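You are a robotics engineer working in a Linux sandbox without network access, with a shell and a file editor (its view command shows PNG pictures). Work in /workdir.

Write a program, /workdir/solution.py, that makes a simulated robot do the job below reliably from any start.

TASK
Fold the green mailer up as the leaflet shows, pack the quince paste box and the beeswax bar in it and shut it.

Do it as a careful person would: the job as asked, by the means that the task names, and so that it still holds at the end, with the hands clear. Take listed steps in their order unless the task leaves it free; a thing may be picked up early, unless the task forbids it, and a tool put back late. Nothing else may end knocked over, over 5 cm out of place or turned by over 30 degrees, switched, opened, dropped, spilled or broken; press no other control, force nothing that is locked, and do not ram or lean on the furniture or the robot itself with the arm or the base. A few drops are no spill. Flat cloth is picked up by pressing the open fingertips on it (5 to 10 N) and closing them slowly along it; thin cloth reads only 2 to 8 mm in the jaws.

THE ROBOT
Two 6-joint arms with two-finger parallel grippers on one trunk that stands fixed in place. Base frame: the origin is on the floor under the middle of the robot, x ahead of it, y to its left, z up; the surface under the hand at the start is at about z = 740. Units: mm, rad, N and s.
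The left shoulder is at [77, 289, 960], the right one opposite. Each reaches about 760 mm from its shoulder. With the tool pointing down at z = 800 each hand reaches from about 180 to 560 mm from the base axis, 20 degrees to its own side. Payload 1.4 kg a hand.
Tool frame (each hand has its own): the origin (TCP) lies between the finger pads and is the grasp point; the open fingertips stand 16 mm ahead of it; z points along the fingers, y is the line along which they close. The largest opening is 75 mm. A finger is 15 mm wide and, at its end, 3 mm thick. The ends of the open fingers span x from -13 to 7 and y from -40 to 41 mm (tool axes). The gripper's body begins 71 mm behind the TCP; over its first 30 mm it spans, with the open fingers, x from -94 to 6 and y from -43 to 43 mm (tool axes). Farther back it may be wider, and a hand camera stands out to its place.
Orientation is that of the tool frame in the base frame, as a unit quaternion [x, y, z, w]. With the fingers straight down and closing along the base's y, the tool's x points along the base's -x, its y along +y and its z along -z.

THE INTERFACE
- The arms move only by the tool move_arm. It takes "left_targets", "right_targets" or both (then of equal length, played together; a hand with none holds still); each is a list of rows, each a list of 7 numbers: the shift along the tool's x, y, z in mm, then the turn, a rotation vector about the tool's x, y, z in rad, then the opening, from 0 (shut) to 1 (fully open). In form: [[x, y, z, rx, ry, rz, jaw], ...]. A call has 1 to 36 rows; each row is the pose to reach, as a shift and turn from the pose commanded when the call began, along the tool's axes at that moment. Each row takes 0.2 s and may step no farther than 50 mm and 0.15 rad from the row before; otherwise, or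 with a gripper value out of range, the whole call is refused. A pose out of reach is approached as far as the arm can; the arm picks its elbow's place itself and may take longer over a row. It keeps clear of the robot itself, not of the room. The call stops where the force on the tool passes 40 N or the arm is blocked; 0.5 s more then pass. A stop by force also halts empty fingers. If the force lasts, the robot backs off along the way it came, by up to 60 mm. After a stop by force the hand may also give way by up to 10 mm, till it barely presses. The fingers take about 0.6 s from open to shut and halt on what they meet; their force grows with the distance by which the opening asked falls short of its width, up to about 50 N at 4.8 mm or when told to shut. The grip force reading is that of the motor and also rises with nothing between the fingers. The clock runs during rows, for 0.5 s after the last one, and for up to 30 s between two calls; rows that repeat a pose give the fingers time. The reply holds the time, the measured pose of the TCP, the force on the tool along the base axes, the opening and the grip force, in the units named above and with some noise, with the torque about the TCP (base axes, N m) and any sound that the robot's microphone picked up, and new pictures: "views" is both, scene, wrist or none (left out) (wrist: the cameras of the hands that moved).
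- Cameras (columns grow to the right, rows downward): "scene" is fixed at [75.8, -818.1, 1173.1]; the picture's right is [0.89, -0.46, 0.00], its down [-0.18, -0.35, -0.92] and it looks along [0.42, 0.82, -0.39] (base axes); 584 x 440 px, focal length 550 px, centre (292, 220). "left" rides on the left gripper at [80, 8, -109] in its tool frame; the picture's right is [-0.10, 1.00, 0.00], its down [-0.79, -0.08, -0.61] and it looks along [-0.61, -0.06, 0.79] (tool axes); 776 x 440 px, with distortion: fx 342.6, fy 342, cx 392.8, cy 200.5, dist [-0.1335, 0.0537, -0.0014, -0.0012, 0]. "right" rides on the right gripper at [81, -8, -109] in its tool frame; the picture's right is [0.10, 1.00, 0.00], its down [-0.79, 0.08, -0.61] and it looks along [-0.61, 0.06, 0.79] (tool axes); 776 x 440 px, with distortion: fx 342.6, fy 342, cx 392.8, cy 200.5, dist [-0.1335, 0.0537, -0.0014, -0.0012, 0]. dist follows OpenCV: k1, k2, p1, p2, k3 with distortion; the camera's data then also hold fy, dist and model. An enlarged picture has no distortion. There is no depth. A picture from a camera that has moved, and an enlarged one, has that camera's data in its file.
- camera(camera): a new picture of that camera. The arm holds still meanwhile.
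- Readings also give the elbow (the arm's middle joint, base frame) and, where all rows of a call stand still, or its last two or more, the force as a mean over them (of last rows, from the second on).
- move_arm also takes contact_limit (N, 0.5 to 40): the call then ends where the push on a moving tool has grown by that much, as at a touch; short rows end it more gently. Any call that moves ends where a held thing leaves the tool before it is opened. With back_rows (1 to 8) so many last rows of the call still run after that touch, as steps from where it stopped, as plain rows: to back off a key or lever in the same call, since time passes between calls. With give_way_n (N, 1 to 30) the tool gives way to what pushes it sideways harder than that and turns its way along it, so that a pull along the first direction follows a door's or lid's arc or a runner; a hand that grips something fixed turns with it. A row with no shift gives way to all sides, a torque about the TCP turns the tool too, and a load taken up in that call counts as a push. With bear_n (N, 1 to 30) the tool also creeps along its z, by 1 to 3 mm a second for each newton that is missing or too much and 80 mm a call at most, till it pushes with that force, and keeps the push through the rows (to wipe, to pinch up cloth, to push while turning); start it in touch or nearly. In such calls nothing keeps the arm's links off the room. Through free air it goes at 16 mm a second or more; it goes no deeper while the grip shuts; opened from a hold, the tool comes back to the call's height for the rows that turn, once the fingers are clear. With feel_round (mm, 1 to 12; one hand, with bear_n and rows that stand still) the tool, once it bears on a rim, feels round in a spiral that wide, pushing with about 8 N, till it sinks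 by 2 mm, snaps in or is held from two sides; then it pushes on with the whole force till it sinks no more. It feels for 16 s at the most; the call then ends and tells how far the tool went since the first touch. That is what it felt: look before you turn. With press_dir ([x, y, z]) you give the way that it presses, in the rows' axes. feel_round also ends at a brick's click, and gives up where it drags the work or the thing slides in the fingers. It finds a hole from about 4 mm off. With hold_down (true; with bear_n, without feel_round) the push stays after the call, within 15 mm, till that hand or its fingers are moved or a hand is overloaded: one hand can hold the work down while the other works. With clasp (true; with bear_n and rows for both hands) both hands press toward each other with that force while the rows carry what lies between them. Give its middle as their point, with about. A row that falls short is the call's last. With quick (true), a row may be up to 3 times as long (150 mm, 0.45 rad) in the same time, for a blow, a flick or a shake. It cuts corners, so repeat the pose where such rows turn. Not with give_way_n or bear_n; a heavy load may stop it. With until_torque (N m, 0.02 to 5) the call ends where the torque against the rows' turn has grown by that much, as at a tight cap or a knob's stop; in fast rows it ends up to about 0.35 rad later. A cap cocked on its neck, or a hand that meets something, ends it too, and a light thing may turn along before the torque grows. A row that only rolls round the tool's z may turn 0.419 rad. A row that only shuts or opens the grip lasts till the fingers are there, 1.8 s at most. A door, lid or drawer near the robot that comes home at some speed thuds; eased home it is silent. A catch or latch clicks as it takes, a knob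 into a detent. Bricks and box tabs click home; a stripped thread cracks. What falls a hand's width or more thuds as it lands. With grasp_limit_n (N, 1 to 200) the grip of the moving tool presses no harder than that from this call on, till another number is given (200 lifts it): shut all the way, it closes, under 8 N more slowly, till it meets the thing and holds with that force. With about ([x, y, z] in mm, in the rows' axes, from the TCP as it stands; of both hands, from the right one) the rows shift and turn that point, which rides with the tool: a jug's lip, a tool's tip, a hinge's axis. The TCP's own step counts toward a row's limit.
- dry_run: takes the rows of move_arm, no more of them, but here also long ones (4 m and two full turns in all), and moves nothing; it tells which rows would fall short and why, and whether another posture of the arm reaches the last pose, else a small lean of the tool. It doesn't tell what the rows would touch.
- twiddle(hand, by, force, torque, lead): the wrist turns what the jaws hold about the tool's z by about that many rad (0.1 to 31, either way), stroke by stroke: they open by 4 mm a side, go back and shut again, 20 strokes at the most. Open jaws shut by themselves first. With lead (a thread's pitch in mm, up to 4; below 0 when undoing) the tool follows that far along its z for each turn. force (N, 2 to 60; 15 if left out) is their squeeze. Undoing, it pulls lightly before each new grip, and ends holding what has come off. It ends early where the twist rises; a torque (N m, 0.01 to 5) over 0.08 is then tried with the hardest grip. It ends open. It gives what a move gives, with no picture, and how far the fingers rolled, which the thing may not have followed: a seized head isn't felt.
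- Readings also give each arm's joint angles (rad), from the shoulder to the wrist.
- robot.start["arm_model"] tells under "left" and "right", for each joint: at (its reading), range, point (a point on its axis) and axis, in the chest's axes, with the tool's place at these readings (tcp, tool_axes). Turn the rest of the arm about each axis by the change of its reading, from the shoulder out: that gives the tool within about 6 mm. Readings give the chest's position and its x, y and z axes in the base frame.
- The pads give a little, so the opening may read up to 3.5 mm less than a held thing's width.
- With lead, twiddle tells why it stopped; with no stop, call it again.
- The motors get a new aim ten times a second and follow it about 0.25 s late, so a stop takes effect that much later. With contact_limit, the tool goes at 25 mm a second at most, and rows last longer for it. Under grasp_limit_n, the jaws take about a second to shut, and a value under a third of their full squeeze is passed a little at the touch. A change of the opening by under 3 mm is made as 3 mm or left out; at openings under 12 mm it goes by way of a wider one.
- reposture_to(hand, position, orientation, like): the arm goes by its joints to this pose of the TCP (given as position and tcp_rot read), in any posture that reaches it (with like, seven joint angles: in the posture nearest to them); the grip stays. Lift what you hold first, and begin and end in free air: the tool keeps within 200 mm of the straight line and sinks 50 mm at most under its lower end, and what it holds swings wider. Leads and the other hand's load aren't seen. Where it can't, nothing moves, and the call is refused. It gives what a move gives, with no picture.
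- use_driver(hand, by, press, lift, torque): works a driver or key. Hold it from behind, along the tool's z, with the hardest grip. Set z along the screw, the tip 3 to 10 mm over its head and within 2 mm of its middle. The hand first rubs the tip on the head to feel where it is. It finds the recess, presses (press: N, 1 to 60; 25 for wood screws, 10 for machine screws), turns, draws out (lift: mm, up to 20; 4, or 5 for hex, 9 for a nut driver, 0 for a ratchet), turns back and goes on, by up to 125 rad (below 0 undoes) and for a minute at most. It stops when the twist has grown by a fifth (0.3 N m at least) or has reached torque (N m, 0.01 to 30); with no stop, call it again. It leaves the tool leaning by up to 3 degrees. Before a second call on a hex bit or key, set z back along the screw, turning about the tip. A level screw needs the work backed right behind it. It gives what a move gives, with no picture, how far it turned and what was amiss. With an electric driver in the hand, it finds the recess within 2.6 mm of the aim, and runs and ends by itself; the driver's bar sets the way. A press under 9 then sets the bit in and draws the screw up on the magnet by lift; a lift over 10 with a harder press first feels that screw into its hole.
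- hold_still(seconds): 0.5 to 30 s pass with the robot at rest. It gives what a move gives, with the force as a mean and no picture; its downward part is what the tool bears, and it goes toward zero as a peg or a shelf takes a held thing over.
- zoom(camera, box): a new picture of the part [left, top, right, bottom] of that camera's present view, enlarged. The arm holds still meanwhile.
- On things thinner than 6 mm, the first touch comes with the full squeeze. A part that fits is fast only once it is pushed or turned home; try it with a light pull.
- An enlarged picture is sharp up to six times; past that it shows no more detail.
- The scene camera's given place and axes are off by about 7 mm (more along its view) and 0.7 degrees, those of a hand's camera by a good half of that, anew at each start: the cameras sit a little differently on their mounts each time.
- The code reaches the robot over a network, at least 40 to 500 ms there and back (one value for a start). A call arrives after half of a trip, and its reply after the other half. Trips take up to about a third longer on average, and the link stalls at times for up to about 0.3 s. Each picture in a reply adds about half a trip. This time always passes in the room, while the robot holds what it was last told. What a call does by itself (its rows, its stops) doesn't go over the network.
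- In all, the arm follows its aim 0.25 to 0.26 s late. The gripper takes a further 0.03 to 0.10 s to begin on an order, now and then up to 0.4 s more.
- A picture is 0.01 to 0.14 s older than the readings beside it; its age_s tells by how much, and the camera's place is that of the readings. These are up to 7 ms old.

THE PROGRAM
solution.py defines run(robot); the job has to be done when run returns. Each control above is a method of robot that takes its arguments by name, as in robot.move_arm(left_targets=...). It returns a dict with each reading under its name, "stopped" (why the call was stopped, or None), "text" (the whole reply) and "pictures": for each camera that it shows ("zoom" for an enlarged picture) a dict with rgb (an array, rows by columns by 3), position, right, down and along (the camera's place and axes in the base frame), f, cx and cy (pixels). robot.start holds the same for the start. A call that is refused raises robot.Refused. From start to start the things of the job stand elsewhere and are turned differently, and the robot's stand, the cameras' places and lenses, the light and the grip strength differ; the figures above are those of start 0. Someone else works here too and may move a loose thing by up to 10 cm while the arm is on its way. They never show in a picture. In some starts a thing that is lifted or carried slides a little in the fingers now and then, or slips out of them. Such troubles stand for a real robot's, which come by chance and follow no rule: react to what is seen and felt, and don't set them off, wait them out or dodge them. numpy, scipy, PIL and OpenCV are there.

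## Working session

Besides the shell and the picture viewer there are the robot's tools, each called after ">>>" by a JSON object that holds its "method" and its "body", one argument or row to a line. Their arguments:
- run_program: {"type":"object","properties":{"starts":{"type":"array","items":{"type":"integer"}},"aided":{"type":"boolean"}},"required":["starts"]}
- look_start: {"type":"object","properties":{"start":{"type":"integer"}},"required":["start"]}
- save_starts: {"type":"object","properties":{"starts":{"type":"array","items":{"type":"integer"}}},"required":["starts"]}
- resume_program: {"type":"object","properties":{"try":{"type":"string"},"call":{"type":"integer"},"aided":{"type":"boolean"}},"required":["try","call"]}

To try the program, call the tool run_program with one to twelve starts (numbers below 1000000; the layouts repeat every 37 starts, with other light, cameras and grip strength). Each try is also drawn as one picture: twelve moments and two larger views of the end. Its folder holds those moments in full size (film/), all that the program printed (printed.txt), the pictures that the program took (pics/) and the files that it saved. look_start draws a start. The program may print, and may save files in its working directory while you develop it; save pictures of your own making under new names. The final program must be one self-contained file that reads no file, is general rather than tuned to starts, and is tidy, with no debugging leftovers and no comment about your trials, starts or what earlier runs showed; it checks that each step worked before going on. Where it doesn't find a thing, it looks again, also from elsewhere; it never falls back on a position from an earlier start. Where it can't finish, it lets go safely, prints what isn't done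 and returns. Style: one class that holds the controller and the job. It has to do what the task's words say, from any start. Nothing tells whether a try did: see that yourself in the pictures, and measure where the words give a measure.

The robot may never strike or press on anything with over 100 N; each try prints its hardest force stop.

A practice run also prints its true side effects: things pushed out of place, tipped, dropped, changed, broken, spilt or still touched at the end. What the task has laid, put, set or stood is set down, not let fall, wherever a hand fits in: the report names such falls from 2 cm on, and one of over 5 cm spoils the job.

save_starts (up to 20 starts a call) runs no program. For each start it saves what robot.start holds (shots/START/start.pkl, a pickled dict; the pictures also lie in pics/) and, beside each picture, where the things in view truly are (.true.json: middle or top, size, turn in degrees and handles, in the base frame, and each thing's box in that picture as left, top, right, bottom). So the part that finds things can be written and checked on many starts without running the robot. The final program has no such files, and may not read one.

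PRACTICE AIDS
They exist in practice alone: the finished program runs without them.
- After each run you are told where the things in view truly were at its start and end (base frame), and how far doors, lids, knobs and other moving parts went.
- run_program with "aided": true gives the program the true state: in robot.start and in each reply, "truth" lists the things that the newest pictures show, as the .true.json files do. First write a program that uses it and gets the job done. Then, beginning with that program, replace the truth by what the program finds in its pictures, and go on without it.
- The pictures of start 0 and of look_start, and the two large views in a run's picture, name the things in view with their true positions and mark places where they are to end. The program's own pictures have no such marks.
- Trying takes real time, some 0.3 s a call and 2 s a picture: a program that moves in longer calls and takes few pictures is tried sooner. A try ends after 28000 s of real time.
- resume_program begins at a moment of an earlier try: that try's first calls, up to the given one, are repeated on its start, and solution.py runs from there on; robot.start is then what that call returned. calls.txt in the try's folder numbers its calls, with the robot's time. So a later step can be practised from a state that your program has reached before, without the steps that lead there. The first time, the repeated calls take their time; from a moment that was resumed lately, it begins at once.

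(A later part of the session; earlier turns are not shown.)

>>> {"method": "run_program", "body": {
  "starts": [139,131,173,144,148,149,153,155,164,165,141,160]
}}

```text
start 139: the program ran to its end; ended at 1066 s after 669 calls; force stops 2, the hardest at 40 N; side effects: none; picture: runs/106_start139/film.png
truly, at the start (base frame, mm): green mailer middle [397.0, -87.0, 741.0], turned -97.0 degrees; quince paste box middle [375.0, 256.0, 749.0], turned 142.0 degrees; green mailer inside top [401.0, -87.0, 743.0], turned -97.0 degrees; beeswax bar middle [241.0, -319.0, 749.0], turned -173.0 degrees; green mailer right front ear middle [294.0, -197.0, 741.0], turned to -0.0 degrees (shut 90.0, open 0.0); green mailer right wall top middle [378.0, -253.0, 741.0], turned to 0.0 degrees (shut 90.0, open 0.0); green mailer right outer wall middle [382.0, -217.0, 741.0], turned to -0.0 degrees (shut 90.0, open 0.0); green mailer right inner wall middle [374.0, -288.0, 741.0], turned to 0.0 degrees (shut 90.0, open 0.0); green mailer right back ear middle [473.0, -218.0, 741.0], turned to 0.0 degrees (shut 90.0, open 0.0); green mailer front wall middle [307.0, -77.0, 741.0], turned to 0.0 degrees (shut 90.0, open 0.0); green mailer left front ear middle [322.0, 44.0, 741.0], turned to -0.0 degrees (shut 90.0, open 0.0); green mailer left outer wall middle [412.0, 43.0, 741.0], turned to -0.0 degrees (shut 90.0, open 0.0); green mailer left wall top middle [416.0, 79.0, 741.0], turned to 0.0 degrees (shut 90.0, open 0.0); green mailer left inner wall middle [420.0, 114.0, 741.0], turned to 0.0 degrees (shut 90.0, open 0.0); green mailer back wall middle [488.0, -98.0, 741.0], turned to -0.0 degrees (shut 90.0, open 0.0); green mailer right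 lid wing middle [565.0, -218.0, 741.0], turned to 0.0 degrees (shut 90.0, open 0.0)
truly, at the end (base frame, mm): green mailer middle [420.0, 6.0, 741.0], turned -89.0 degrees; green mailer left wall top middle [418.0, 101.0, 806.0], turned to 92.1 degrees (shut 90.0, open 0.0); green mailer right wall top middle [422.0, -89.0, 806.0], turned to 94.4 degrees (shut 90.0, open 0.0); green mailer left outer wall middle [418.0, 105.0, 774.0], turned to 89.6 degrees (shut 90.0, open 0.0); green mailer right outer wall middle [422.0, -92.0, 774.0], turned to 89.6 degrees (shut 90.0, open 0.0); green mailer left inner wall middle [418.0, 97.0, 774.0], turned to 87.3 degrees (shut 90.0, open 0.0); green mailer right inner wall middle [422.0, -85.0, 774.0], turned to 85.0 degrees (shut 90.0, open 0.0); green mailer left lid wing middle [419.0, 91.0, 780.0], turned to 95.3 degrees (shut 90.0, open 0.0); green mailer right lid wing middle [423.0, -79.0, 780.0], turned to 95.4 degrees (shut 90.0, open 0.0); green mailer lid middle [421.0, 6.0, 804.0], turned to 91.5 degrees (shut 90.0, open 0.0); green mailer front wall middle [361.0, 5.0, 774.0], turned to 89.5 degrees (shut 90.0, open 0.0); green mailer tuck flap middle [364.0, 5.0, 773.0], turned to 88.1 degrees (shut 90.0, open 0.0); green mailer back wall middle [479.0, 7.0, 774.0], turned to 90.8 degrees (shut 90.0, open 0.0)
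truly, parts that move: green mailer right front ear turns from 90 (shut) to 0 (open) degrees: -0 at the start, -35.8 to 153.9 on the way, 89.5 at the end; green mailer right wall top turns from 90 (shut) to 0 (open) degrees: 0 at the start, -0.7 to 99.2 on the way, 94.4 at the end; green mailer right outer wall turns from 90 (shut) to 0 (open) degrees: -0 at the start, -0 to 90.5 on the way, 89.6 at the end; green mailer right inner wall turns from 90 (shut) to 0 (open) degrees: 0 at the start, -0.1 to 98.5 on the way, 85 at the end; green mailer right back ear turns from 90 (shut) to 0 (open) degrees: 0 at the start, -27.8 to 158.1 on the way, 89.5 at the end; green mailer front wall turns from 90 (shut) to 0 (open) degrees: 0 at the start, 0 to 150.1 on the way, 89.5 at the end; green mailer left front ear turns from 90 (shut) to 0 (open) degrees: -0 at the start, -35.8 to 154.7 on the way, 89.5 at the end; green mailer left outer wall turns from 90 (shut) to 0 (open) degrees: -0 at the start, -0 to 90.4 on the way, 89.6 at the end
The mailer is folded, packed and shut.

start 131: the program ran to its end; ended at 1012 s after 615 calls; force stops 1, the hardest at 40 N; side effects: none; picture: runs/106_start131/film.png
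truly, at the start (base frame, mm): green mailer middle [363.0, -44.0, 741.0], turned -127.0 degrees; quince paste box middle [252.0, 350.0, 749.0], turned -150.0 degrees; green mailer inside top [366.0, -47.0, 743.0], turned -127.0 degrees; beeswax bar middle [421.0, -364.0, 749.0], turned 51.0 degrees; green mailer right outer wall middle [285.0, -149.0, 741.0], turned to -0.0 degrees (shut 90.0, open 0.0); green mailer right wall top middle [264.0, -178.0, 741.0], turned to 0.0 degrees (shut 90.0, open 0.0); green mailer right back ear middle [363.0, -195.0, 741.0], turned to 0.0 degrees (shut 90.0, open 0.0); green mailer right inner wall middle [243.0, -207.0, 741.0], turned to 0.0 degrees (shut 90.0, open 0.0); green mailer right front ear middle [218.0, -88.0, 741.0], turned to -0.0 degrees (shut 90.0, open 0.0); green mailer front wall middle [290.0, 10.0, 741.0], turned to 0.0 degrees (shut 90.0, open 0.0); green mailer left front ear middle [363.0, 107.0, 741.0], turned to -0.0 degrees (shut 90.0, open 0.0); green mailer back wall middle [437.0, -99.0, 741.0], turned to -0.0 degrees (shut 90.0, open 0.0); green mailer right lid wing middle [443.0, -242.0, 741.0], turned to 0.0 degrees (shut 90.0, open 0.0); green mailer left outer wall middle [441.0, 61.0, 741.0], turned to -0.0 degrees (shut 90.0, open 0.0); green mailer lid middle [509.0, -152.0, 741.0], turned to -0.0 degrees (shut 90.0, open 0.0); green mailer left wall top middle [462.0, 90.0, 741.0], turned to 0.0 degrees (shut 90.0, open 0.0)
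truly, at the end (base frame, mm): green mailer middle [418.0, 5.0, 741.0], turned -88.0 degrees; green mailer right wall top middle [422.0, -91.0, 806.0], turned to 93.1 degrees (shut 90.0, open 0.0); green mailer left wall top middle [415.0, 100.0, 806.0], turned to 92.5 degrees (shut 90.0, open 0.0); green mailer right outer wall middle [422.0, -94.0, 774.0], turned to 89.6 degrees (shut 90.0, open 0.0); green mailer right inner wall middle [421.0, -87.0, 774.0], turned to 86.3 degrees (shut 90.0, open 0.0); green mailer left outer wall middle [415.0, 103.0, 774.0], turned to 89.6 degrees (shut 90.0, open 0.0); green mailer right lid wing middle [422.0, -80.0, 780.0], turned to 96.0 degrees (shut 90.0, open 0.0); green mailer left inner wall middle [415.0, 96.0, 774.0], turned to 86.8 degrees (shut 90.0, open 0.0); green mailer left lid wing middle [417.0, 89.0, 780.0], turned to 95.3 degrees (shut 90.0, open 0.0); green mailer front wall middle [359.0, 3.0, 774.0], turned to 89.4 degrees (shut 90.0, open 0.0); green mailer tuck flap middle [362.0, 3.0, 773.0], turned to 88.1 degrees (shut 90.0, open 0.0); green mailer lid middle [419.0, 5.0, 804.0], turned to 91.5 degrees (shut 90.0, open 0.0); green mailer back wall middle [477.0, 7.0, 774.0], turned to 90.8 degrees (shut 90.0, open 0.0)
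truly, parts that move: green mailer right outer wall turns from 90 (shut) to 0 (open) degrees: -0 at the start, -0 to 90.5 on the way, 89.6 at the end; green mailer right wall top turns from 90 (shut) to 0 (open) degrees: 0 at the start, -0.1 to 99.2 on the way, 93.1 at the end; green mailer right back ear turns from 90 (shut) to 0 (open) degrees: 0 at the start, -27 to 157.9 on the way, 89.5 at the end; green mailer right inner wall turns from 90 (shut) to 0 (open) degrees: 0 at the start, -0.1 to 111.8 on the way, 86.3 at the end; green mailer right front ear turns from 90 (shut) to 0 (open) degrees: -0 at the start, -41.8 to 153.5 on the way, 89.5 at the end; green mailer front wall turns from 90 (shut) to 0 (open) degrees: 0 at the start, 0 to 151.6 on the way, 89.4 at the end; green mailer left front ear turns from 90 (shut) to 0 (open) degrees: -0 at the start, -41.8 to 161.3 on the way, 89.5 at the end; green mailer back wall turns from 90 (shut) to 0 (open) degrees: -0 at the start, -0.1 to 147.3 on the way, 90.8 at the end
The mailer is folded, packed and shut.

start 173: the program ran to its end; ended at 1082 s after 610 calls; force stops 0; side effects: none; picture: runs/106_start173/film.png
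truly, at the start (base frame, mm): green mailer middle [374.0, -72.0, 741.0], turned -52.0 degrees; quince paste box middle [362.0, 211.0, 749.0], turned 146.0 degrees; green mailer inside top [377.0, -70.0, 743.0], turned -52.0 degrees; beeswax bar middle [275.0, -393.0, 749.0], turned 151.0 degrees; green mailer right front ear middle [379.0, -223.0, 741.0], turned to -0.0 degrees (shut 90.0, open 0.0); green mailer front wall middle [303.0, -129.0, 741.0], turned to 0.0 degrees (shut 90.0, open 0.0); green mailer left wall top middle [271.0, 59.0, 741.0], turned to 0.0 degrees (shut 90.0, open 0.0); green mailer left outer wall middle [293.0, 31.0, 741.0], turned to -0.0 degrees (shut 90.0, open 0.0); green mailer right outer wall middle [456.0, -175.0, 741.0], turned to -0.0 degrees (shut 90.0, open 0.0); green mailer left inner wall middle [249.0, 86.0, 741.0], turned to 0.0 degrees (shut 90.0, open 0.0); green mailer left front ear middle [228.0, -33.0, 741.0], turned to -0.0 degrees (shut 90.0, open 0.0); green mailer right wall top middle [478.0, -203.0, 741.0], turned to 0.0 degrees (shut 90.0, open 0.0); green mailer left back ear middle [370.0, 79.0, 741.0], turned to 0.0 degrees (shut 90.0, open 0.0); green mailer right inner wall middle [500.0, -231.0, 741.0], turned to 0.0 degrees (shut 90.0, open 0.0); green mailer right back ear middle [520.0, -111.0, 741.0], turned to 0.0 degrees (shut 90.0, open 0.0); green mailer back wall middle [446.0, -15.0, 741.0], turned to -0.0 degrees (shut 90.0, open 0.0)
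truly, at the end (base frame, mm): green mailer middle [425.0, 4.0, 741.0], turned -90.0 degrees; green mailer right wall top middle [425.0, -91.0, 806.0], turned to 93.1 degrees (shut 90.0, open 0.0); green mailer left wall top middle [425.0, 99.0, 806.0], turned to 93.6 degrees (shut 90.0, open 0.0); green mailer left outer wall middle [425.0, 103.0, 774.0], turned to 89.6 degrees (shut 90.0, open 0.0); green mailer right outer wall middle [425.0, -94.0, 774.0], turned to 89.6 degrees (shut 90.0, open 0.0); green mailer left inner wall middle [425.0, 96.0, 774.0], turned to 85.8 degrees (shut 90.0, open 0.0); green mailer right inner wall middle [425.0, -87.0, 774.0], turned to 86.3 degrees (shut 90.0, open 0.0); green mailer left lid wing middle [426.0, 89.0, 780.0], turned to 95.7 degrees (shut 90.0, open 0.0); green mailer right lid wing middle [426.0, -80.0, 780.0], turned to 96.1 degrees (shut 90.0, open 0.0); green mailer front wall middle [366.0, 4.0, 774.0], turned to 89.4 degrees (shut 90.0, open 0.0); green mailer tuck flap middle [369.0, 4.0, 773.0], turned to 88.1 degrees (shut 90.0, open 0.0); green mailer lid middle [426.0, 4.0, 804.0], turned to 91.5 degrees (shut 90.0, open 0.0); green mailer back wall middle [484.0, 4.0, 774.0], turned to 90.8 degrees (shut 90.0, open 0.0); leaflet middle [740.0, -232.0, 873.0], turned -100.0 degrees
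truly, parts that move: green mailer right front ear turns from 90 (shut) to 0 (open) degrees: -0 at the start, -36.9 to 157.9 on the way, 89.5 at the end; green mailer front wall turns from 90 (shut) to 0 (open) degrees: 0 at the start, 0 to 150.4 on the way, 89.4 at the end; green mailer left wall top turns from 90 (shut) to 0 (open) degrees: 0 at the start, -1.2 to 99.1 on the way, 93.6 at the end; green mailer left outer wall turns from 90 (shut) to 0 (open) degrees: -0 at the start, -0 to 90.4 on the way, 89.6 at the end; green mailer right outer wall turns from 90 (shut) to 0 (open) degrees: -0 at the start, -0 to 90.5 on the way, 89.6 at the end; green mailer left inner wall turns from 90 (shut) to 0 (open) degrees: 0 at the start, -0.1 to 112.4 on the way, 85.8 at the end; green mailer left front ear turns from 90 (shut) to 0 (open) degrees: -0 at the start, -36.9 to 156.5 on the way, 89.5 at the end; green mailer right wall top turns from 90 (shut) to 0 (open) degrees: 0 at the start, -0.1 to 99 on the way, 93.1 at the end
The mailer is folded, packed and shut.

start 144: the program ran to its end; ended at 1071 s after 618 calls; force stops 0; side effects: none; picture: runs/106_start144/film.png
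truly, at the start (base frame, mm): green mailer middle [388.0, 37.0, 741.0], turned -10.0 degrees; quince paste box middle [261.0, 297.0, 749.0], turned 24.0 degrees; green mailer inside top [389.0, 41.0, 743.0], turned -10.0 degrees; beeswax bar middle [286.0, -159.0, 749.0], turned -17.0 degrees; green mailer left lid wing middle [309.0, 235.0, 741.0], turned to 0.0 degrees (shut 90.0, open 0.0); green mailer lid middle [419.0, 216.0, 741.0], turned to -0.0 degrees (shut 90.0, open 0.0); green mailer tuck flap middle [433.0, 301.0, 741.0], turned to -0.0 degrees (shut 90.0, open 0.0); green mailer left back ear middle [284.0, 147.0, 741.0], turned to 0.0 degrees (shut 90.0, open 0.0); green mailer back wall middle [404.0, 128.0, 741.0], turned to -0.0 degrees (shut 90.0, open 0.0); green mailer left front ear middle [254.0, -31.0, 741.0], turned to -0.0 degrees (shut 90.0, open 0.0); green mailer front wall middle [373.0, -53.0, 741.0], turned to 0.0 degrees (shut 90.0, open 0.0); green mailer left outer wall middle [259.0, 59.0, 741.0], turned to -0.0 degrees (shut 90.0, open 0.0); green mailer right lid wing middle [529.0, 198.0, 741.0], turned to 0.0 degrees (shut 90.0, open 0.0); green mailer left wall top middle [224.0, 65.0, 741.0], turned to 0.0 degrees (shut 90.0, open 0.0); green mailer left inner wall middle [189.0, 71.0, 741.0], turned to 0.0 degrees (shut 90.0, open 0.0); green mailer right back ear middle [523.0, 106.0, 741.0], turned to 0.0 degrees (shut 90.0, open 0.0)
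truly, at the end (base frame, mm): green mailer middle [413.0, 2.0, 741.0], turned -93.0 degrees; green mailer right wall top middle [408.0, -94.0, 806.0], turned to 93.2 degrees (shut 90.0, open 0.0); green mailer right outer wall middle [408.0, -97.0, 774.0], turned to 89.6 degrees (shut 90.0, open 0.0); green mailer left wall top middle [418.0, 97.0, 806.0], turned to 92.6 degrees (shut 90.0, open 0.0); green mailer right inner wall middle [408.0, -90.0, 774.0], turned to 86.1 degrees (shut 90.0, open 0.0); green mailer right lid wing middle [410.0, -83.0, 780.0], turned to 96.3 degrees (shut 90.0, open 0.0); green mailer left outer wall middle [418.0, 100.0, 774.0], turned to 89.6 degrees (shut 90.0, open 0.0); green mailer left inner wall middle [418.0, 93.0, 774.0], turned to 86.7 degrees (shut 90.0, open 0.0); green mailer left lid wing middle [419.0, 86.0, 780.0], turned to 95.4 degrees (shut 90.0, open 0.0); green mailer lid middle [414.0, 1.0, 804.0], turned to 91.5 degrees (shut 90.0, open 0.0); green mailer front wall middle [354.0, 5.0, 774.0], turned to 89.4 degrees (shut 90.0, open 0.0); green mailer tuck flap middle [357.0, 5.0, 773.0], turned to 88.1 degrees (shut 90.0, open 0.0); green mailer back wall middle [471.0, -2.0, 774.0], turned to 90.8 degrees (shut 90.0, open 0.0)
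truly, parts that move: green mailer left lid wing turns from 90 (shut) to 0 (open) degrees: 0 at the start, -1.6 to 172 on the way, 95.4 at the end; green mailer lid turns from 90 (shut) to 0 (open) degrees: -0 at the start, -34.3 to 91.5 on the way, 91.5 at the end; green mailer tuck flap turns from 90 (shut) to 0 (open) degrees: -0 at the start, -0.7 to 120.2 on the way, 88.1 at the end; green mailer left back ear turns from 90 (shut) to 0 (open) degrees: 0 at the start, -27.7 to 153.3 on the way, 89.5 at the end; green mailer back wall turns from 90 (shut) to 0 (open) degrees: -0 at the start, -0 to 147.5 on the way, 90.8 at the end; green mailer left front ear turns from 90 (shut) to 0 (open) degrees: -0 at the start, -49.6 to 161.1 on the way, 89.5 at the end; green mailer front wall turns from 90 (shut) to 0 (open) degrees: 0 at the start, 0 to 153.8 on the way, 89.4 at the end; green mailer left outer wall turns from 90 (shut) to 0 (open) degrees: -0 at the start, -0 to 90.5 on the way, 89.6 at the end
The mailer is folded, packed and shut.

start 148: the program ran to its end; ended at 1015 s after 657 calls; force stops 1, the hardest at 40 N; side effects: none; picture: runs/106_start148/film.png
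truly, at the start (base frame, mm): green mailer middle [433.0, -103.0, 741.0], turned -14.0 degrees; quince paste box middle [486.0, 309.0, 749.0], turned 53.0 degrees; green mailer inside top [434.0, -99.0, 743.0], turned -14.0 degrees; beeswax bar middle [346.0, -350.0, 749.0], turned -18.0 degrees; green mailer left lid wing middle [371.0, 101.0, 741.0], turned to 0.0 degrees (shut 90.0, open 0.0); green mailer left back ear middle [338.0, 14.0, 741.0], turned to 0.0 degrees (shut 90.0, open 0.0); green mailer left front ear middle [293.0, -161.0, 741.0], turned to -0.0 degrees (shut 90.0, open 0.0); green mailer left outer wall middle [306.0, -71.0, 741.0], turned to -0.0 degrees (shut 90.0, open 0.0); green mailer left wall top middle [272.0, -62.0, 741.0], turned to 0.0 degrees (shut 90.0, open 0.0); green mailer front wall middle [411.0, -192.0, 741.0], turned to 0.0 degrees (shut 90.0, open 0.0); green mailer left inner wall middle [237.0, -53.0, 741.0], turned to 0.0 degrees (shut 90.0, open 0.0); green mailer lid middle [478.0, 73.0, 741.0], turned to -0.0 degrees (shut 90.0, open 0.0); green mailer back wall middle [456.0, -14.0, 741.0], turned to -0.0 degrees (shut 90.0, open 0.0); green mailer tuck flap middle [499.0, 156.0, 741.0], turned to -0.0 degrees (shut 90.0, open 0.0); green mailer right front ear middle [528.0, -221.0, 741.0], turned to -0.0 degrees (shut 90.0, open 0.0); green mailer right lid wing middle [586.0, 45.0, 741.0], turned to 0.0 degrees (shut 90.0, open 0.0)
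truly, at the end (base frame, mm): green mailer middle [413.0, 4.0, 741.0], turned -88.0 degrees; green mailer left wall top middle [410.0, 99.0, 806.0], turned to 92.5 degrees (shut 90.0, open 0.0); green mailer right wall top middle [415.0, -91.0, 806.0], turned to 93.4 degrees (shut 90.0, open 0.0); green mailer left outer wall middle [410.0, 103.0, 774.0], turned to 89.6 degrees (shut 90.0, open 0.0); green mailer right outer wall middle [415.0, -94.0, 774.0], turned to 89.6 degrees (shut 90.0, open 0.0); green mailer left inner wall middle [410.0, 96.0, 774.0], turned to 86.9 degrees (shut 90.0, open 0.0); green mailer right inner wall middle [415.0, -87.0, 774.0], turned to 85.9 degrees (shut 90.0, open 0.0); green mailer left lid wing middle [411.0, 89.0, 780.0], turned to 94.9 degrees (shut 90.0, open 0.0); green mailer right lid wing middle [416.0, -80.0, 780.0], turned to 95.7 degrees (shut 90.0, open 0.0); green mailer lid middle [413.0, 4.0, 804.0], turned to 91.5 degrees (shut 90.0, open 0.0); green mailer front wall middle [353.0, 3.0, 774.0], turned to 89.4 degrees (shut 90.0, open 0.0); green mailer tuck flap middle [356.0, 3.0, 773.0], turned to 88.1 degrees (shut 90.0, open 0.0); green mailer back wall middle [471.0, 6.0, 774.0], turned to 90.8 degrees (shut 90.0, open 0.0)
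truly, parts that move: green mailer left lid wing turns from 90 (shut) to 0 (open) degrees: 0 at the start, -1.6 to 172 on the way, 94.9 at the end; green mailer left back ear turns from 90 (shut) to 0 (open) degrees: 0 at the start, -27.8 to 155.8 on the way, 89.5 at the end; green mailer left front ear turns from 90 (shut) to 0 (open) degrees: -0 at the start, -33.6 to 155.4 on the way, 89.5 at the end; green mailer left outer wall turns from 90 (shut) to 0 (open) degrees: -0 at the start, -0 to 90.5 on the way, 89.6 at the end; green mailer left wall top turns from 90 (shut) to 0 (open) degrees: 0 at the start, -1.3 to 98.9 on the way, 92.5 at the end; green mailer front wall turns from 90 (shut) to 0 (open) degrees: 0 at the start, 0 to 149.6 on the way, 89.4 at the end; green mailer left inner wall turns from 90 (shut) to 0 (open) degrees: 0 at the start, -0.1 to 111.2 on the way, 86.9 at the end; green mailer lid turns from 90 (shut) to 0 (open) degrees: -0 at the start, -31.2 to 91.5 on the way, 91.5 at the end
The mailer is folded, packed and shut.

start 149: the program ran to its end; ended at 1067 s after 642 calls; force stops 1, the hardest at 40 N; side effects: none; picture: runs/106_start149/film.png
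truly, at the start (base frame, mm): green mailer middle [279.0, 91.0, 741.0], turned -77.0 degrees; quince paste box middle [381.0, 347.0, 749.0], turned -132.0 degrees; green mailer inside top [283.0, 92.0, 743.0], turned -77.0 degrees; beeswax bar middle [475.0, -203.0, 749.0], turned 108.0 degrees; green mailer left back ear middle [340.0, 230.0, 741.0], turned to 0.0 degrees (shut 90.0, open 0.0); green mailer left outer wall middle [250.0, 219.0, 741.0], turned to -0.0 degrees (shut 90.0, open 0.0); green mailer left wall top middle [242.0, 254.0, 741.0], turned to 0.0 degrees (shut 90.0, open 0.0); green mailer right outer wall middle [308.0, -36.0, 741.0], turned to -0.0 degrees (shut 90.0, open 0.0); green mailer right front ear middle [218.0, -47.0, 741.0], turned to -0.0 degrees (shut 90.0, open 0.0); green mailer right wall top middle [316.0, -71.0, 741.0], turned to 0.0 degrees (shut 90.0, open 0.0); green mailer left inner wall middle [235.0, 289.0, 741.0], turned to 0.0 degrees (shut 90.0, open 0.0); green mailer left lid wing middle [432.0, 240.0, 741.0], turned to 0.0 degrees (shut 90.0, open 0.0); green mailer right inner wall middle [323.0, -106.0, 741.0], turned to 0.0 degrees (shut 90.0, open 0.0); green mailer back wall middle [368.0, 112.0, 741.0], turned to -0.0 degrees (shut 90.0, open 0.0); green mailer right back ear middle [394.0, -7.0, 741.0], turned to 0.0 degrees (shut 90.0, open 0.0); green mailer left front ear middle [164.0, 190.0, 741.0], turned to -0.0 degrees (shut 90.0, open 0.0)
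truly, at the end (base frame, mm): green mailer middle [412.0, -6.0, 741.0], turned -92.0 degrees; green mailer left wall top middle [415.0, 90.0, 806.0], turned to 92.4 degrees (shut 90.0, open 0.0); green mailer right wall top middle [408.0, -101.0, 806.0], turned to 93.1 degrees (shut 90.0, open 0.0); green mailer left outer wall middle [415.0, 93.0, 774.0], turned to 89.6 degrees (shut 90.0, open 0.0); green mailer right outer wall middle [408.0, -104.0, 774.0], turned to 89.6 degrees (shut 90.0, open 0.0); green mailer left inner wall middle [415.0, 86.0, 774.0], turned to 86.9 degrees (shut 90.0, open 0.0); green mailer right inner wall middle [408.0, -97.0, 774.0], turned to 86.3 degrees (shut 90.0, open 0.0); green mailer left lid wing middle [416.0, 79.0, 780.0], turned to 95.2 degrees (shut 90.0, open 0.0); green mailer right lid wing middle [410.0, -90.0, 780.0], turned to 94.9 degrees (shut 90.0, open 0.0); green mailer lid middle [412.0, -6.0, 804.0], turned to 91.5 degrees (shut 90.0, open 0.0); green mailer front wall middle [353.0, -3.0, 774.0], turned to 89.6 degrees (shut 90.0, open 0.0); green mailer tuck flap middle [356.0, -3.0, 773.0], turned to 88.1 degrees (shut 90.0, open 0.0); green mailer back wall middle [470.0, -8.0, 774.0], turned to 90.8 degrees (shut 90.0, open 0.0); leaflet middle [706.0, 74.0, 873.0], turned -88.0 degrees
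truly, parts that move: green mailer left back ear turns from 90 (shut) to 0 (open) degrees: 0 at the start, -39.1 to 153.8 on the way, 89.5 at the end; green mailer left outer wall turns from 90 (shut) to 0 (open) degrees: -0 at the start, -0 to 90.5 on the way, 89.6 at the end; green mailer left wall top turns from 90 (shut) to 0 (open) degrees: 0 at the start, -1.3 to 98.6 on the way, 92.4 at the end; green mailer right outer wall turns from 90 (shut) to 0 (open) degrees: -0 at the start, -0 to 90.5 on the way, 89.6 at the end; green mailer right front ear turns from 90 (shut) to 0 (open) degrees: -0 at the start, -29.9 to 156.6 on the way, 89.5 at the end; green mailer right wall top turns from 90 (shut) to 0 (open) degrees: 0 at the start, -1.3 to 99.1 on the way, 93.1 at the end; green mailer left inner wall turns from 90 (shut) to 0 (open) degrees: 0 at the start, -0.1 to 110.2 on the way, 86.9 at the end; green mailer left lid wing turns from 90 (shut) to 0 (open) degrees: 0 at the start, -1.5 to 172 on the way, 95.2 at the end
The mailer is folded, packed and shut.

start 153: the program ran to its end; ended at 979 s after 658 calls; force stops 1, the hardest at 40 N; side effects: none; picture: runs/106_start153/film.png
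truly, at the start (base frame, mm): green mailer middle [440.0, -136.0, 741.0], turned -93.0 degrees; quince paste box middle [580.0, 202.0, 749.0], turned -148.0 degrees; green mailer inside top [444.0, -136.0, 743.0], turned -93.0 degrees; beeswax bar middle [573.0, -419.0, 749.0], turned 103.0 degrees; green mailer right inner wall middle [429.0, -338.0, 741.0], turned to 0.0 degrees (shut 90.0, open 0.0); green mailer right front ear middle [343.0, -252.0, 741.0], turned to -0.0 degrees (shut 90.0, open 0.0); green mailer right wall top middle [431.0, -303.0, 741.0], turned to 0.0 degrees (shut 90.0, open 0.0); green mailer right outer wall middle [433.0, -267.0, 741.0], turned to -0.0 degrees (shut 90.0, open 0.0); green mailer left inner wall middle [451.0, 66.0, 741.0], turned to 0.0 degrees (shut 90.0, open 0.0)
truly, at the end (base frame, mm): green mailer middle [427.0, -3.0, 741.0], turned -90.0 degrees; green mailer right wall top middle [428.0, -98.0, 806.0], turned to 93.1 degrees (shut 90.0, open 0.0); green mailer left wall top middle [426.0, 93.0, 806.0], turned to 93.3 degrees (shut 90.0, open 0.0); green mailer right outer wall middle [428.0, -101.0, 774.0], turned to 89.6 degrees (shut 90.0, open 0.0); green mailer left outer wall middle [426.0, 96.0, 774.0], turned to 89.6 degrees (shut 90.0, open 0.0); green mailer right inner wall middle [428.0, -94.0, 774.0], turned to 86.2 degrees (shut 90.0, open 0.0); green mailer right lid wing middle [429.0, -87.0, 780.0], turned to 95.4 degrees (shut 90.0, open 0.0); green mailer left inner wall middle [426.0, 89.0, 774.0], turned to 86.0 degrees (shut 90.0, open 0.0); green mailer left lid wing middle [427.0, 83.0, 780.0], turned to 93.3 degrees (shut 90.0, open 0.0); green mailer front wall middle [368.0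, -3.0, 774.0], turned to 89.5 degrees (shut 90.0, open 0.0); green mailer tuck flap middle [371.0, -3.0, 773.0], turned to 88.1 degrees (shut 90.0, open 0.0); green mailer lid middle [428.0, -3.0, 804.0], turned to 91.5 degrees (shut 90.0, open 0.0); green mailer back wall middle [486.0, -2.0, 774.0], turned to 90.8 degrees (shut 90.0, open 0.0)
truly, parts that move: green mailer right inner wall turns from 90 (shut) to 0 (open) degrees: 0 at the start, -0.2 to 111.8 on the way, 86.2 at the end; green mailer right front ear turns from 90 (shut) to 0 (open) degrees: -0 at the start, -36.1 to 158 on the way, 89.5 at the end; green mailer right wall top turns from 90 (shut) to 0 (open) degrees: 0 at the start, -1.5 to 99.3 on the way, 93.1 at the end; green mailer right outer wall turns from 90 (shut) to 0 (open) degrees: -0 at the start, -0 to 90.5 on the way, 89.6 at the end; green mailer left inner wall turns from 90 (shut) to 0 (open) degrees: 0 at the start, -0.1 to 111.2 on the way, 86 at the end; green mailer front wall turns from 90 (shut) to 0 (open) degrees: 0 at the start, 0 to 150.2 on the way, 89.5 at the end; green mailer left front ear turns from 90 (shut) to 0 (open) degrees: -0 at the start, -36.1 to 156 on the way, 89.5 at the end; green mailer left wall top turns from 90 (shut) to 0 (open) degrees: 0 at the start, -0.4 to 99.3 on the way, 93.3 at the end
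The mailer is folded, packed and shut.

start 155: the program ran to its end; ended at 1025 s after 618 calls; force stops 0; side effects: none; picture: runs/106_start155/film.png
truly, at the start (base frame, mm): green mailer middle [444.0, 126.0, 741.0], turned -132.0 degrees; quince paste box middle [656.0, 319.0, 749.0], turned -84.0 degrees; green mailer inside top [447.0, 124.0, 743.0], turned -132.0 degrees; beeswax bar middle [538.0, -227.0, 749.0], turned -136.0 degrees; green mailer left front ear middle [457.0, 277.0, 741.0], turned to -0.0 degrees (shut 90.0, open 0.0); green mailer front wall middle [376.0, 187.0, 741.0], turned to 0.0 degrees (shut 90.0, open 0.0); green mailer right inner wall middle [309.0, -25.0, 741.0], turned to 0.0 degrees (shut 90.0, open 0.0)
truly, at the end (base frame, mm): green mailer right wall top middle [465.0, -102.0, 806.0], turned to 92.6 degrees (shut 90.0, open 0.0); green mailer right outer wall middle [465.0, -105.0, 774.0], turned to 89.6 degrees (shut 90.0, open 0.0); green mailer right inner wall middle [464.0, -98.0, 774.0], turned to 86.7 degrees (shut 90.0, open 0.0); green mailer right lid wing middle [465.0, -92.0, 780.0], turned to 93.5 degrees (shut 90.0, open 0.0); green mailer left wall top middle [452.0, 88.0, 806.0], turned to 91.7 degrees (shut 90.0, open 0.0); green mailer left outer wall middle [452.0, 92.0, 774.0], turned to 89.6 degrees (shut 90.0, open 0.0); green mailer left inner wall middle [453.0, 85.0, 774.0], turned to 87.7 degrees (shut 90.0, open 0.0); green mailer left lid wing middle [454.0, 78.0, 780.0], turned to 94.3 degrees (shut 90.0, open 0.0); green mailer front wall middle [399.0, -10.0, 774.0], turned to 89.6 degrees (shut 90.0, open 0.0); green mailer tuck flap middle [402.0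, -10.0, 773.0], turned to 88.1 degrees (shut 90.0, open 0.0); green mailer lid middle [459.0, -7.0, 804.0], turned to 91.5 degrees (shut 90.0, open 0.0); green mailer back wall middle [517.0, -3.0, 774.0], turned to 90.8 degrees (shut 90.0, open 0.0)
truly, parts that move: green mailer left front ear turns from 90 (shut) to 0 (open) degrees: -0 at the start, -28.2 to 153.3 on the way, 89.5 at the end; green mailer front wall turns from 90 (shut) to 0 (open) degrees: 0 at the start, 0 to 148.5 on the way, 89.6 at the end; green mailer right inner wall turns from 90 (shut) to 0 (open) degrees: 0 at the start, -0.1 to 110.7 on the way, 86.7 at the end; green mailer right front ear turns from 90 (shut) to 0 (open) degrees: -0 at the start, -28.2 to 154.6 on the way, 89.5 at the end; green mailer right outer wall turns from 90 (shut) to 0 (open) degrees: -0 at the start, -0 to 90.5 on the way, 89.6 at the end; green mailer right wall top turns from 90 (shut) to 0 (open) degrees: 0 at the start, 0 to 98.9 on the way, 92.6 at the end; green mailer right back ear turns from 90 (shut) to 0 (open) degrees: 0 at the start, -24.8 to 156.7 on the way, 89.5 at the end; green mailer right lid wing turns from 90 (shut) to 0 (open) degrees: 0 at the start, -1.5 to 172 on the way, 93.5 at the end
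The mailer is folded, packed and shut.

start 164: the program ran to its end; ended at 983 s after 610 calls; force stops 0; side effects: none; picture: runs/106_start164/film.png
truly, at the start (base frame, mm): green mailer middle [513.0, -86.0, 741.0], turned 139.0 degrees; quince paste box middle [369.0, 291.0, 749.0], turned 55.0 degrees; green mailer inside top [511.0, -89.0, 743.0], turned 139.0 degrees; beeswax bar middle [591.0, -377.0, 749.0], turned 52.0 degrees; green mailer right inner wall middle [360.0, 47.0, 741.0], turned to 0.0 degrees (shut 90.0, open 0.0); green mailer right wall top middle [387.0, 24.0, 741.0], turned to 0.0 degrees (shut 90.0, open 0.0); green mailer right outer wall middle [414.0, 0.0, 741.0], turned to -0.0 degrees (shut 90.0, open 0.0); green mailer right back ear middle [363.0, -74.0, 741.0], turned to 0.0 degrees (shut 90.0, open 0.0); green mailer right front ear middle [481.0, 62.0, 741.0], turned to -0.0 degrees (shut 90.0, open 0.0); green mailer right lid wing middle [310.0, -150.0, 741.0], turned to 0.0 degrees (shut 90.0, open 0.0); green mailer back wall middle [453.0, -155.0, 741.0], turned to -0.0 degrees (shut 90.0, open 0.0); green mailer front wall middle [573.0, -16.0, 741.0], turned to 0.0 degrees (shut 90.0, open 0.0); green mailer tuck flap middle [338.0, -288.0, 741.0], turned to -0.0 degrees (shut 90.0, open 0.0); green mailer lid middle [395.0, -223.0, 741.0], turned to -0.0 degrees (shut 90.0, open 0.0); green mailer left lid wing middle [478.0, -296.0, 741.0], turned to 0.0 degrees (shut 90.0, open 0.0); green mailer left outer wall middle [612.0, -171.0, 741.0], turned to -0.0 degrees (shut 90.0, open 0.0)
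truly, at the end (base frame, mm): green mailer middle [417.0, 0.0, 741.0], turned -93.0 degrees; green mailer left wall top middle [423.0, 95.0, 806.0], turned to 91.8 degrees (shut 90.0, open 0.0); green mailer right wall top middle [412.0, -95.0, 806.0], turned to 93.3 degrees (shut 90.0, open 0.0); green mailer left outer wall middle [423.0, 99.0, 774.0], turned to 89.6 degrees (shut 90.0, open 0.0); green mailer right outer wall middle [412.0, -98.0, 774.0], turned to 89.6 degrees (shut 90.0, open 0.0); green mailer left inner wall middle [423.0, 91.0, 774.0], turned to 87.5 degrees (shut 90.0, open 0.0); green mailer right inner wall middle [412.0, -91.0, 774.0], turned to 86.0 degrees (shut 90.0, open 0.0); green mailer left lid wing middle [423.0, 85.0, 780.0], turned to 95.8 degrees (shut 90.0, open 0.0); green mailer right lid wing middle [414.0, -84.0, 780.0], turned to 95.9 degrees (shut 90.0, open 0.0); green mailer front wall middle [358.0, 4.0, 774.0], turned to 89.4 degrees (shut 90.0, open 0.0); green mailer tuck flap middle [361.0, 3.0, 773.0], turned to 88.1 degrees (shut 90.0, open 0.0); green mailer lid middle [418.0, 0.0, 804.0], turned to 91.5 degrees (shut 90.0, open 0.0); green mailer back wall middle [476.0, -3.0, 774.0], turned to 90.8 degrees (shut 90.0, open 0.0)
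truly, parts that move: green mailer right inner wall turns from 90 (shut) to 0 (open) degrees: 0 at the start, -0.2 to 111.7 on the way, 86 at the end; green mailer right wall top turns from 90 (shut) to 0 (open) degrees: 0 at the start, -0.2 to 99 on the way, 93.3 at the end; green mailer right outer wall turns from 90 (shut) to 0 (open) degrees: -0 at the start, -0 to 90.5 on the way, 89.6 at the end; green mailer right back ear turns from 90 (shut) to 0 (open) degrees: 0 at the start, -27.8 to 156.9 on the way, 89.5 at the end; green mailer right front ear turns from 90 (shut) to 0 (open) degrees: -0 at the start, -64.9 to 162 on the way, 89.5 at the end; green mailer right lid wing turns from 90 (shut) to 0 (open) degrees: 0 at the start, -1.5 to 172 on the way, 95.9 at the end; green mailer back wall turns from 90 (shut) to 0 (open) degrees: -0 at the start, -0.1 to 147.7 on the way, 90.8 at the end; green mailer front wall turns from 90 (shut) to 0 (open) degrees: 0 at the start, 0 to 158.1 on the way, 89.4 at the end
The mailer is folded, packed and shut.

start 165: the program ran to its end; ended at 1195 s after 632 calls; force stops 1, the hardest at 40 N; side effects: none; picture: runs/106_start165/film.png
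truly, at the start (base frame, mm): green mailer middle [386.0, 92.0, 741.0], turned -62.0 degrees; quince paste box middle [417.0, 376.0, 749.0], turned 7.0 degrees; green mailer inside top [389.0, 94.0, 743.0], turned -62.0 degrees; beeswax bar middle [510.0, -211.0, 749.0], turned -64.0 degrees; green mailer left wall top middle [309.0, 240.0, 741.0], turned to 0.0 degrees (shut 90.0, open 0.0); green mailer left outer wall middle [325.0, 208.0, 741.0], turned to -0.0 degrees (shut 90.0, open 0.0); green mailer left inner wall middle [292.0, 271.0, 741.0], turned to 0.0 degrees (shut 90.0, open 0.0); green mailer left back ear middle [410.0, 241.0, 741.0], turned to 0.0 degrees (shut 90.0, open 0.0); green mailer left front ear middle [250.0, 158.0, 741.0], turned to -0.0 degrees (shut 90.0, open 0.0); green mailer back wall middle [467.0, 134.0, 741.0], turned to -0.0 degrees (shut 90.0, open 0.0); green mailer left lid wing middle [496.0, 274.0, 741.0], turned to 0.0 degrees (shut 90.0, open 0.0); green mailer front wall middle [305.0, 50.0, 741.0], turned to 0.0 degrees (shut 90.0, open 0.0); green mailer lid middle [547.0, 176.0, 741.0], turned to -0.0 degrees (shut 90.0, open 0.0); green mailer right outer wall middle [446.0, -24.0, 741.0], turned to -0.0 degrees (shut 90.0, open 0.0); green mailer right back ear middle [522.0, 26.0, 741.0], turned to 0.0 degrees (shut 90.0, open 0.0); green mailer right front ear middle [362.0, -57.0, 741.0], turned to -0.0 degrees (shut 90.0, open 0.0)
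truly, at the end (base frame, mm): green mailer middle [437.0, 0.0, 741.0], turned -91.0 degrees; green mailer left wall top middle [438.0, 95.0, 806.0], turned to 92.5 degrees (shut 90.0, open 0.0); green mailer right wall top middle [435.0, -95.0, 806.0], turned to 92.1 degrees (shut 90.0, open 0.0); green mailer left outer wall middle [438.0, 98.0, 774.0], turned to 89.6 degrees (shut 90.0, open 0.0); green mailer right outer wall middle [435.0, -99.0, 774.0], turned to 89.6 degrees (shut 90.0, open 0.0); green mailer left inner wall middle [438.0, 91.0, 774.0], turned to 86.9 degrees (shut 90.0, open 0.0); green mailer right inner wall middle [435.0, -91.0, 774.0], turned to 87.2 degrees (shut 90.0, open 0.0); green mailer left lid wing middle [439.0, 85.0, 780.0], turned to 94.4 degrees (shut 90.0, open 0.0); green mailer right lid wing middle [436.0, -86.0, 780.0], turned to 92.1 degrees (shut 90.0, open 0.0); green mailer front wall middle [377.0, 1.0, 774.0], turned to 89.4 degrees (shut 90.0, open 0.0); green mailer tuck flap middle [380.0, 1.0, 773.0], turned to 88.1 degrees (shut 90.0, open 0.0); green mailer lid middle [437.0, 0.0, 804.0], turned to 91.5 degrees (shut 90.0, open 0.0); green mailer back wall middle [495.0, -1.0, 774.0], turned to 90.8 degrees (shut 90.0, open 0.0)
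truly, parts that move: green mailer left wall top turns from 90 (shut) to 0 (open) degrees: 0 at the start, -0.5 to 99 on the way, 92.5 at the end; green mailer left outer wall turns from 90 (shut) to 0 (open) degrees: -0 at the start, -0 to 90.5 on the way, 89.6 at the end; green mailer left inner wall turns from 90 (shut) to 0 (open) degrees: 0 at the start, -0.1 to 111.6 on the way, 86.9 at the end; green mailer left back ear turns from 90 (shut) to 0 (open) degrees: 0 at the start, -42.9 to 158.8 on the way, 89.5 at the end; green mailer left front ear turns from 90 (shut) to 0 (open) degrees: -0 at the start, -33.4 to 154.1 on the way, 89.5 at the end; green mailer back wall turns from 90 (shut) to 0 (open) degrees: -0 at the start, -0.1 to 151.7 on the way, 90.8 at the end; green mailer left lid wing turns from 90 (shut) to 0 (open) degrees: 0 at the start, -1.5 to 172 on the way, 94.4 at the end; green mailer front wall turns from 90 (shut) to 0 (open) degrees: 0 at the start, 0 to 149.6 on the way, 89.4 at the end
The mailer is folded, packed and shut.

start 141: the program ran to its end; ended at 1020 s after 625 calls; force stops 2, the hardest at 40 N; side effects: none; picture: runs/106_start141/film.png
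truly, at the start (base frame, mm): green mailer middle [435.0, -60.0, 741.0], turned 150.0 degrees; quince paste box middle [500.0, 375.0, 749.0], turned 54.0 degrees; green mailer inside top [433.0, -63.0, 743.0], turned 150.0 degrees; beeswax bar middle [447.0, -418.0, 749.0], turned -154.0 degrees; green mailer lid middle [345.0, -217.0, 741.0], turned to -0.0 degrees (shut 90.0, open 0.0); green mailer tuck flap middle [303.0, -292.0, 741.0], turned to -0.0 degrees (shut 90.0, open 0.0); green mailer right lid wing middle [249.0, -163.0, 741.0], turned to 0.0 degrees (shut 90.0, open 0.0); green mailer back wall middle [390.0, -139.0, 741.0], turned to -0.0 degrees (shut 90.0, open 0.0); green mailer left lid wing middle [442.0, -273.0, 741.0], turned to 0.0 degrees (shut 90.0, open 0.0); green mailer right back ear middle [285.0, -78.0, 741.0], turned to 0.0 degrees (shut 90.0, open 0.0); green mailer left back ear middle [496.0, -198.0, 741.0], turned to 0.0 degrees (shut 90.0, open 0.0); green mailer right outer wall middle [321.0, 5.0, 741.0], turned to -0.0 degrees (shut 90.0, open 0.0); green mailer left outer wall middle [549.0, -124.0, 741.0], turned to -0.0 degrees (shut 90.0, open 0.0); green mailer right wall top middle [290.0, 23.0, 741.0], turned to -0.0 degrees (shut 90.0, open 0.0); green mailer left wall top middle [580.0, -142.0, 741.0], turned to 0.0 degrees (shut 90.0, open 0.0); green mailer right inner wall middle [259.0, 40.0, 741.0], turned to -0.0 degrees (shut 90.0, open 0.0)
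truly, at the end (base frame, mm): green mailer middle [407.0, 0.0, 741.0], turned -91.0 degrees; green mailer right wall top middle [405.0, -95.0, 806.0], turned to 93.2 degrees (shut 90.0, open 0.0); green mailer left wall top middle [409.0, 95.0, 806.0], turned to 93.7 degrees (shut 90.0, open 0.0); green mailer right outer wall middle [405.0, -99.0, 774.0], turned to 89.6 degrees (shut 90.0, open 0.0); green mailer right inner wall middle [405.0, -92.0, 774.0], turned to 86.1 degrees (shut 90.0, open 0.0); green mailer left outer wall middle [409.0, 98.0, 774.0], turned to 89.6 degrees (shut 90.0, open 0.0); green mailer right lid wing middle [407.0, -85.0, 780.0], turned to 95.8 degrees (shut 90.0, open 0.0); green mailer left inner wall middle [408.0, 91.0, 774.0], turned to 85.6 degrees (shut 90.0, open 0.0); green mailer left lid wing middle [409.0, 85.0, 780.0], turned to 95.3 degrees (shut 90.0, open 0.0); green mailer lid middle [408.0, 0.0, 804.0], turned to 91.5 degrees (shut 90.0, open 0.0); green mailer front wall middle [348.0, 1.0, 774.0], turned to 89.4 degrees (shut 90.0, open 0.0); green mailer tuck flap middle [351.0, 1.0, 773.0], turned to 88.1 degrees (shut 90.0, open 0.0); green mailer back wall middle [465.0, -1.0, 774.0], turned to 90.8 degrees (shut 90.0, open 0.0)
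truly, parts that move: green mailer lid turns from 90 (shut) to 0 (open) degrees: -0 at the start, -36.4 to 91.5 on the way, 91.5 at the end; green mailer tuck flap turns from 90 (shut) to 0 (open) degrees: -0 at the start, -0.4 to 113.8 on the way, 88.1 at the end; green mailer right lid wing turns from 90 (shut) to 0 (open) degrees: 0 at the start, -2.4 to 172 on the way, 95.8 at the end; green mailer back wall turns from 90 (shut) to 0 (open) degrees: -0 at the start, -0.1 to 152.9 on the way, 90.8 at the end; green mailer left lid wing turns from 90 (shut) to 0 (open) degrees: 0 at the start, -1.7 to 172 on the way, 95.3 at the end; green mailer right back ear turns from 90 (shut) to 0 (open) degrees: 0 at the start, -47.2 to 163.3 on the way, 89.5 at the end; green mailer left back ear turns from 90 (shut) to 0 (open) degrees: 0 at the start, -47.2 to 152.4 on the way, 89.5 at the end; green mailer right outer wall turns from 90 (shut) to 0 (open) degrees: -0 at the start, -0 to 90.5 on the way, 89.6 at the end
The mailer is folded, packed and shut.

start 160: the program ran to its end; ended at 1050 s after 671 calls; force stops 1, the hardest at 40 N; side effects: none; picture: runs/106_start160/film.png
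truly, at the start (base frame, mm): green mailer middle [436.0, 91.0, 741.0], turned -81.0 degrees; quince paste box middle [579.0, 464.0, 749.0], turned 54.0 degrees; green mailer inside top [440.0, 92.0, 743.0], turned -81.0 degrees; beeswax bar middle [519.0, -208.0, 749.0], turned -176.0 degrees; green mailer left inner wall middle [404.0, 291.0, 741.0], turned to 0.0 degrees (shut 90.0, open 0.0); green mailer left wall top middle [410.0, 256.0, 741.0], turned to 0.0 degrees (shut 90.0, open 0.0); green mailer right inner wall middle [468.0, -109.0, 741.0], turned to 0.0 degrees (shut 90.0, open 0.0); green mailer left outer wall middle [416.0, 220.0, 741.0], turned to -0.0 degrees (shut 90.0, open 0.0); green mailer left front ear middle [328.0, 196.0, 741.0], turned to -0.0 degrees (shut 90.0, open 0.0)
truly, at the end (base frame, mm): green mailer middle [424.0, -4.0, 741.0], turned -90.0 degrees; green mailer left wall top middle [425.0, 91.0, 806.0], turned to 91.4 degrees (shut 90.0, open 0.0); green mailer right wall top middle [424.0, -99.0, 806.0], turned to 93.3 degrees (shut 90.0, open 0.0); green mailer left outer wall middle [425.0, 95.0, 774.0], turned to 89.6 degrees (shut 90.0, open 0.0); green mailer right outer wall middle [424.0, -102.0, 774.0], turned to 89.6 degrees (shut 90.0, open 0.0); green mailer left inner wall middle [425.0, 88.0, 774.0], turned to 88.0 degrees (shut 90.0, open 0.0); green mailer left lid wing middle [426.0, 82.0, 780.0], turned to 93.8 degrees (shut 90.0, open 0.0); green mailer right inner wall middle [424.0, -95.0, 774.0], turned to 86.0 degrees (shut 90.0, open 0.0); green mailer right lid wing middle [425.0, -89.0, 780.0], turned to 95.3 degrees (shut 90.0, open 0.0); green mailer front wall middle [365.0, -3.0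, 774.0], turned to 89.4 degrees (shut 90.0, open 0.0); green mailer lid middle [425.0, -4.0, 804.0], turned to 91.5 degrees (shut 90.0, open 0.0); green mailer tuck flap middle [368.0, -3.0, 773.0], turned to 88.1 degrees (shut 90.0, open 0.0); green mailer back wall middle [483.0, -4.0, 774.0], turned to 90.8 degrees (shut 90.0, open 0.0)
truly, parts that move: green mailer left inner wall turns from 90 (shut) to 0 (open) degrees: 0 at the start, -0.5 to 112.9 on the way, 88 at the end; green mailer left wall top turns from 90 (shut) to 0 (open) degrees: 0 at the start, -0.6 to 95.6 on the way, 91.4 at the end; green mailer right inner wall turns from 90 (shut) to 0 (open) degrees: 0 at the start, 0 to 112.3 on the way, 86 at the end; green mailer left outer wall turns from 90 (shut) to 0 (open) degrees: -0 at the start, -0 to 90.5 on the way, 89.6 at the end; green mailer left front ear turns from 90 (shut) to 0 (open) degrees: -0 at the start, -48.2 to 154.8 on the way, 89.5 at the end; green mailer front wall turns from 90 (shut) to 0 (open) degrees: 0 at the start, 0 to 153.4 on the way, 89.4 at the end; green mailer right front ear turns from 90 (shut) to 0 (open) degrees: -0 at the start, -48.2 to 158.7 on the way, 89.5 at the end; green mailer right wall top turns from 90 (shut) to 0 (open) degrees: 0 at the start, -0.1 to 99.2 on the way, 93.3 at the end
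The mailer is folded, packed and shut.
```

```bash
cd /workdir && cmp job.py solution.py && echo same && python3 - <<'E'
import glob
from PIL import Image, ImageDraw
S=[139,131,173,144,148,149,153,155,164,165,141,160]
W,H=396,300
M=Image.new('RGB',(W*4,H*3))
for i,s in enumerate(S):
    fs=sorted(glob.glob(f'runs/106_start{s}/pics/*.png'))
    im=Image.open(fs[-7]).convert('RGB').crop((60,20,456,320))
    ImageDraw.Draw(im).text((4,4),f'{s} '+fs[-7].split('/')[-1],fill=(255,0,0))
    M.paste(im,((i%4)*W,(i//4)*H))
M.save('m106_goods.png')
E
wc -l solution.py; grep -n "open(\|pickle\|truth\|imwrite\|\.save(" solution.py | head; for s in 139 131 173 144 148 149 153 155 164 165 141 160; do echo "== $s: $(tail -n 1 runs/106_start$s/printed.txt)"; done
```

```text
same
1581 solution.py
1492:    def reopen(self):
1511:            self.reopen()
== 139: The mailer is folded, packed and shut.
== 131: The mailer is folded, packed and shut.
== 173: The mailer is folded, packed and shut.
== 144: The mailer is folded, packed and shut.
== 148: The mailer is folded, packed and shut.
== 149: The mailer is folded, packed and shut.
== 153: The mailer is folded, packed and shut.
== 155: The mailer is folded, packed and shut.
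== 164: The mailer is folded, packed and shut.
== 165: The mailer is folded, packed and shut.
== 141: The mailer is folded, packed and shut.
== 160: The mailer is folded, packed and shut.
```

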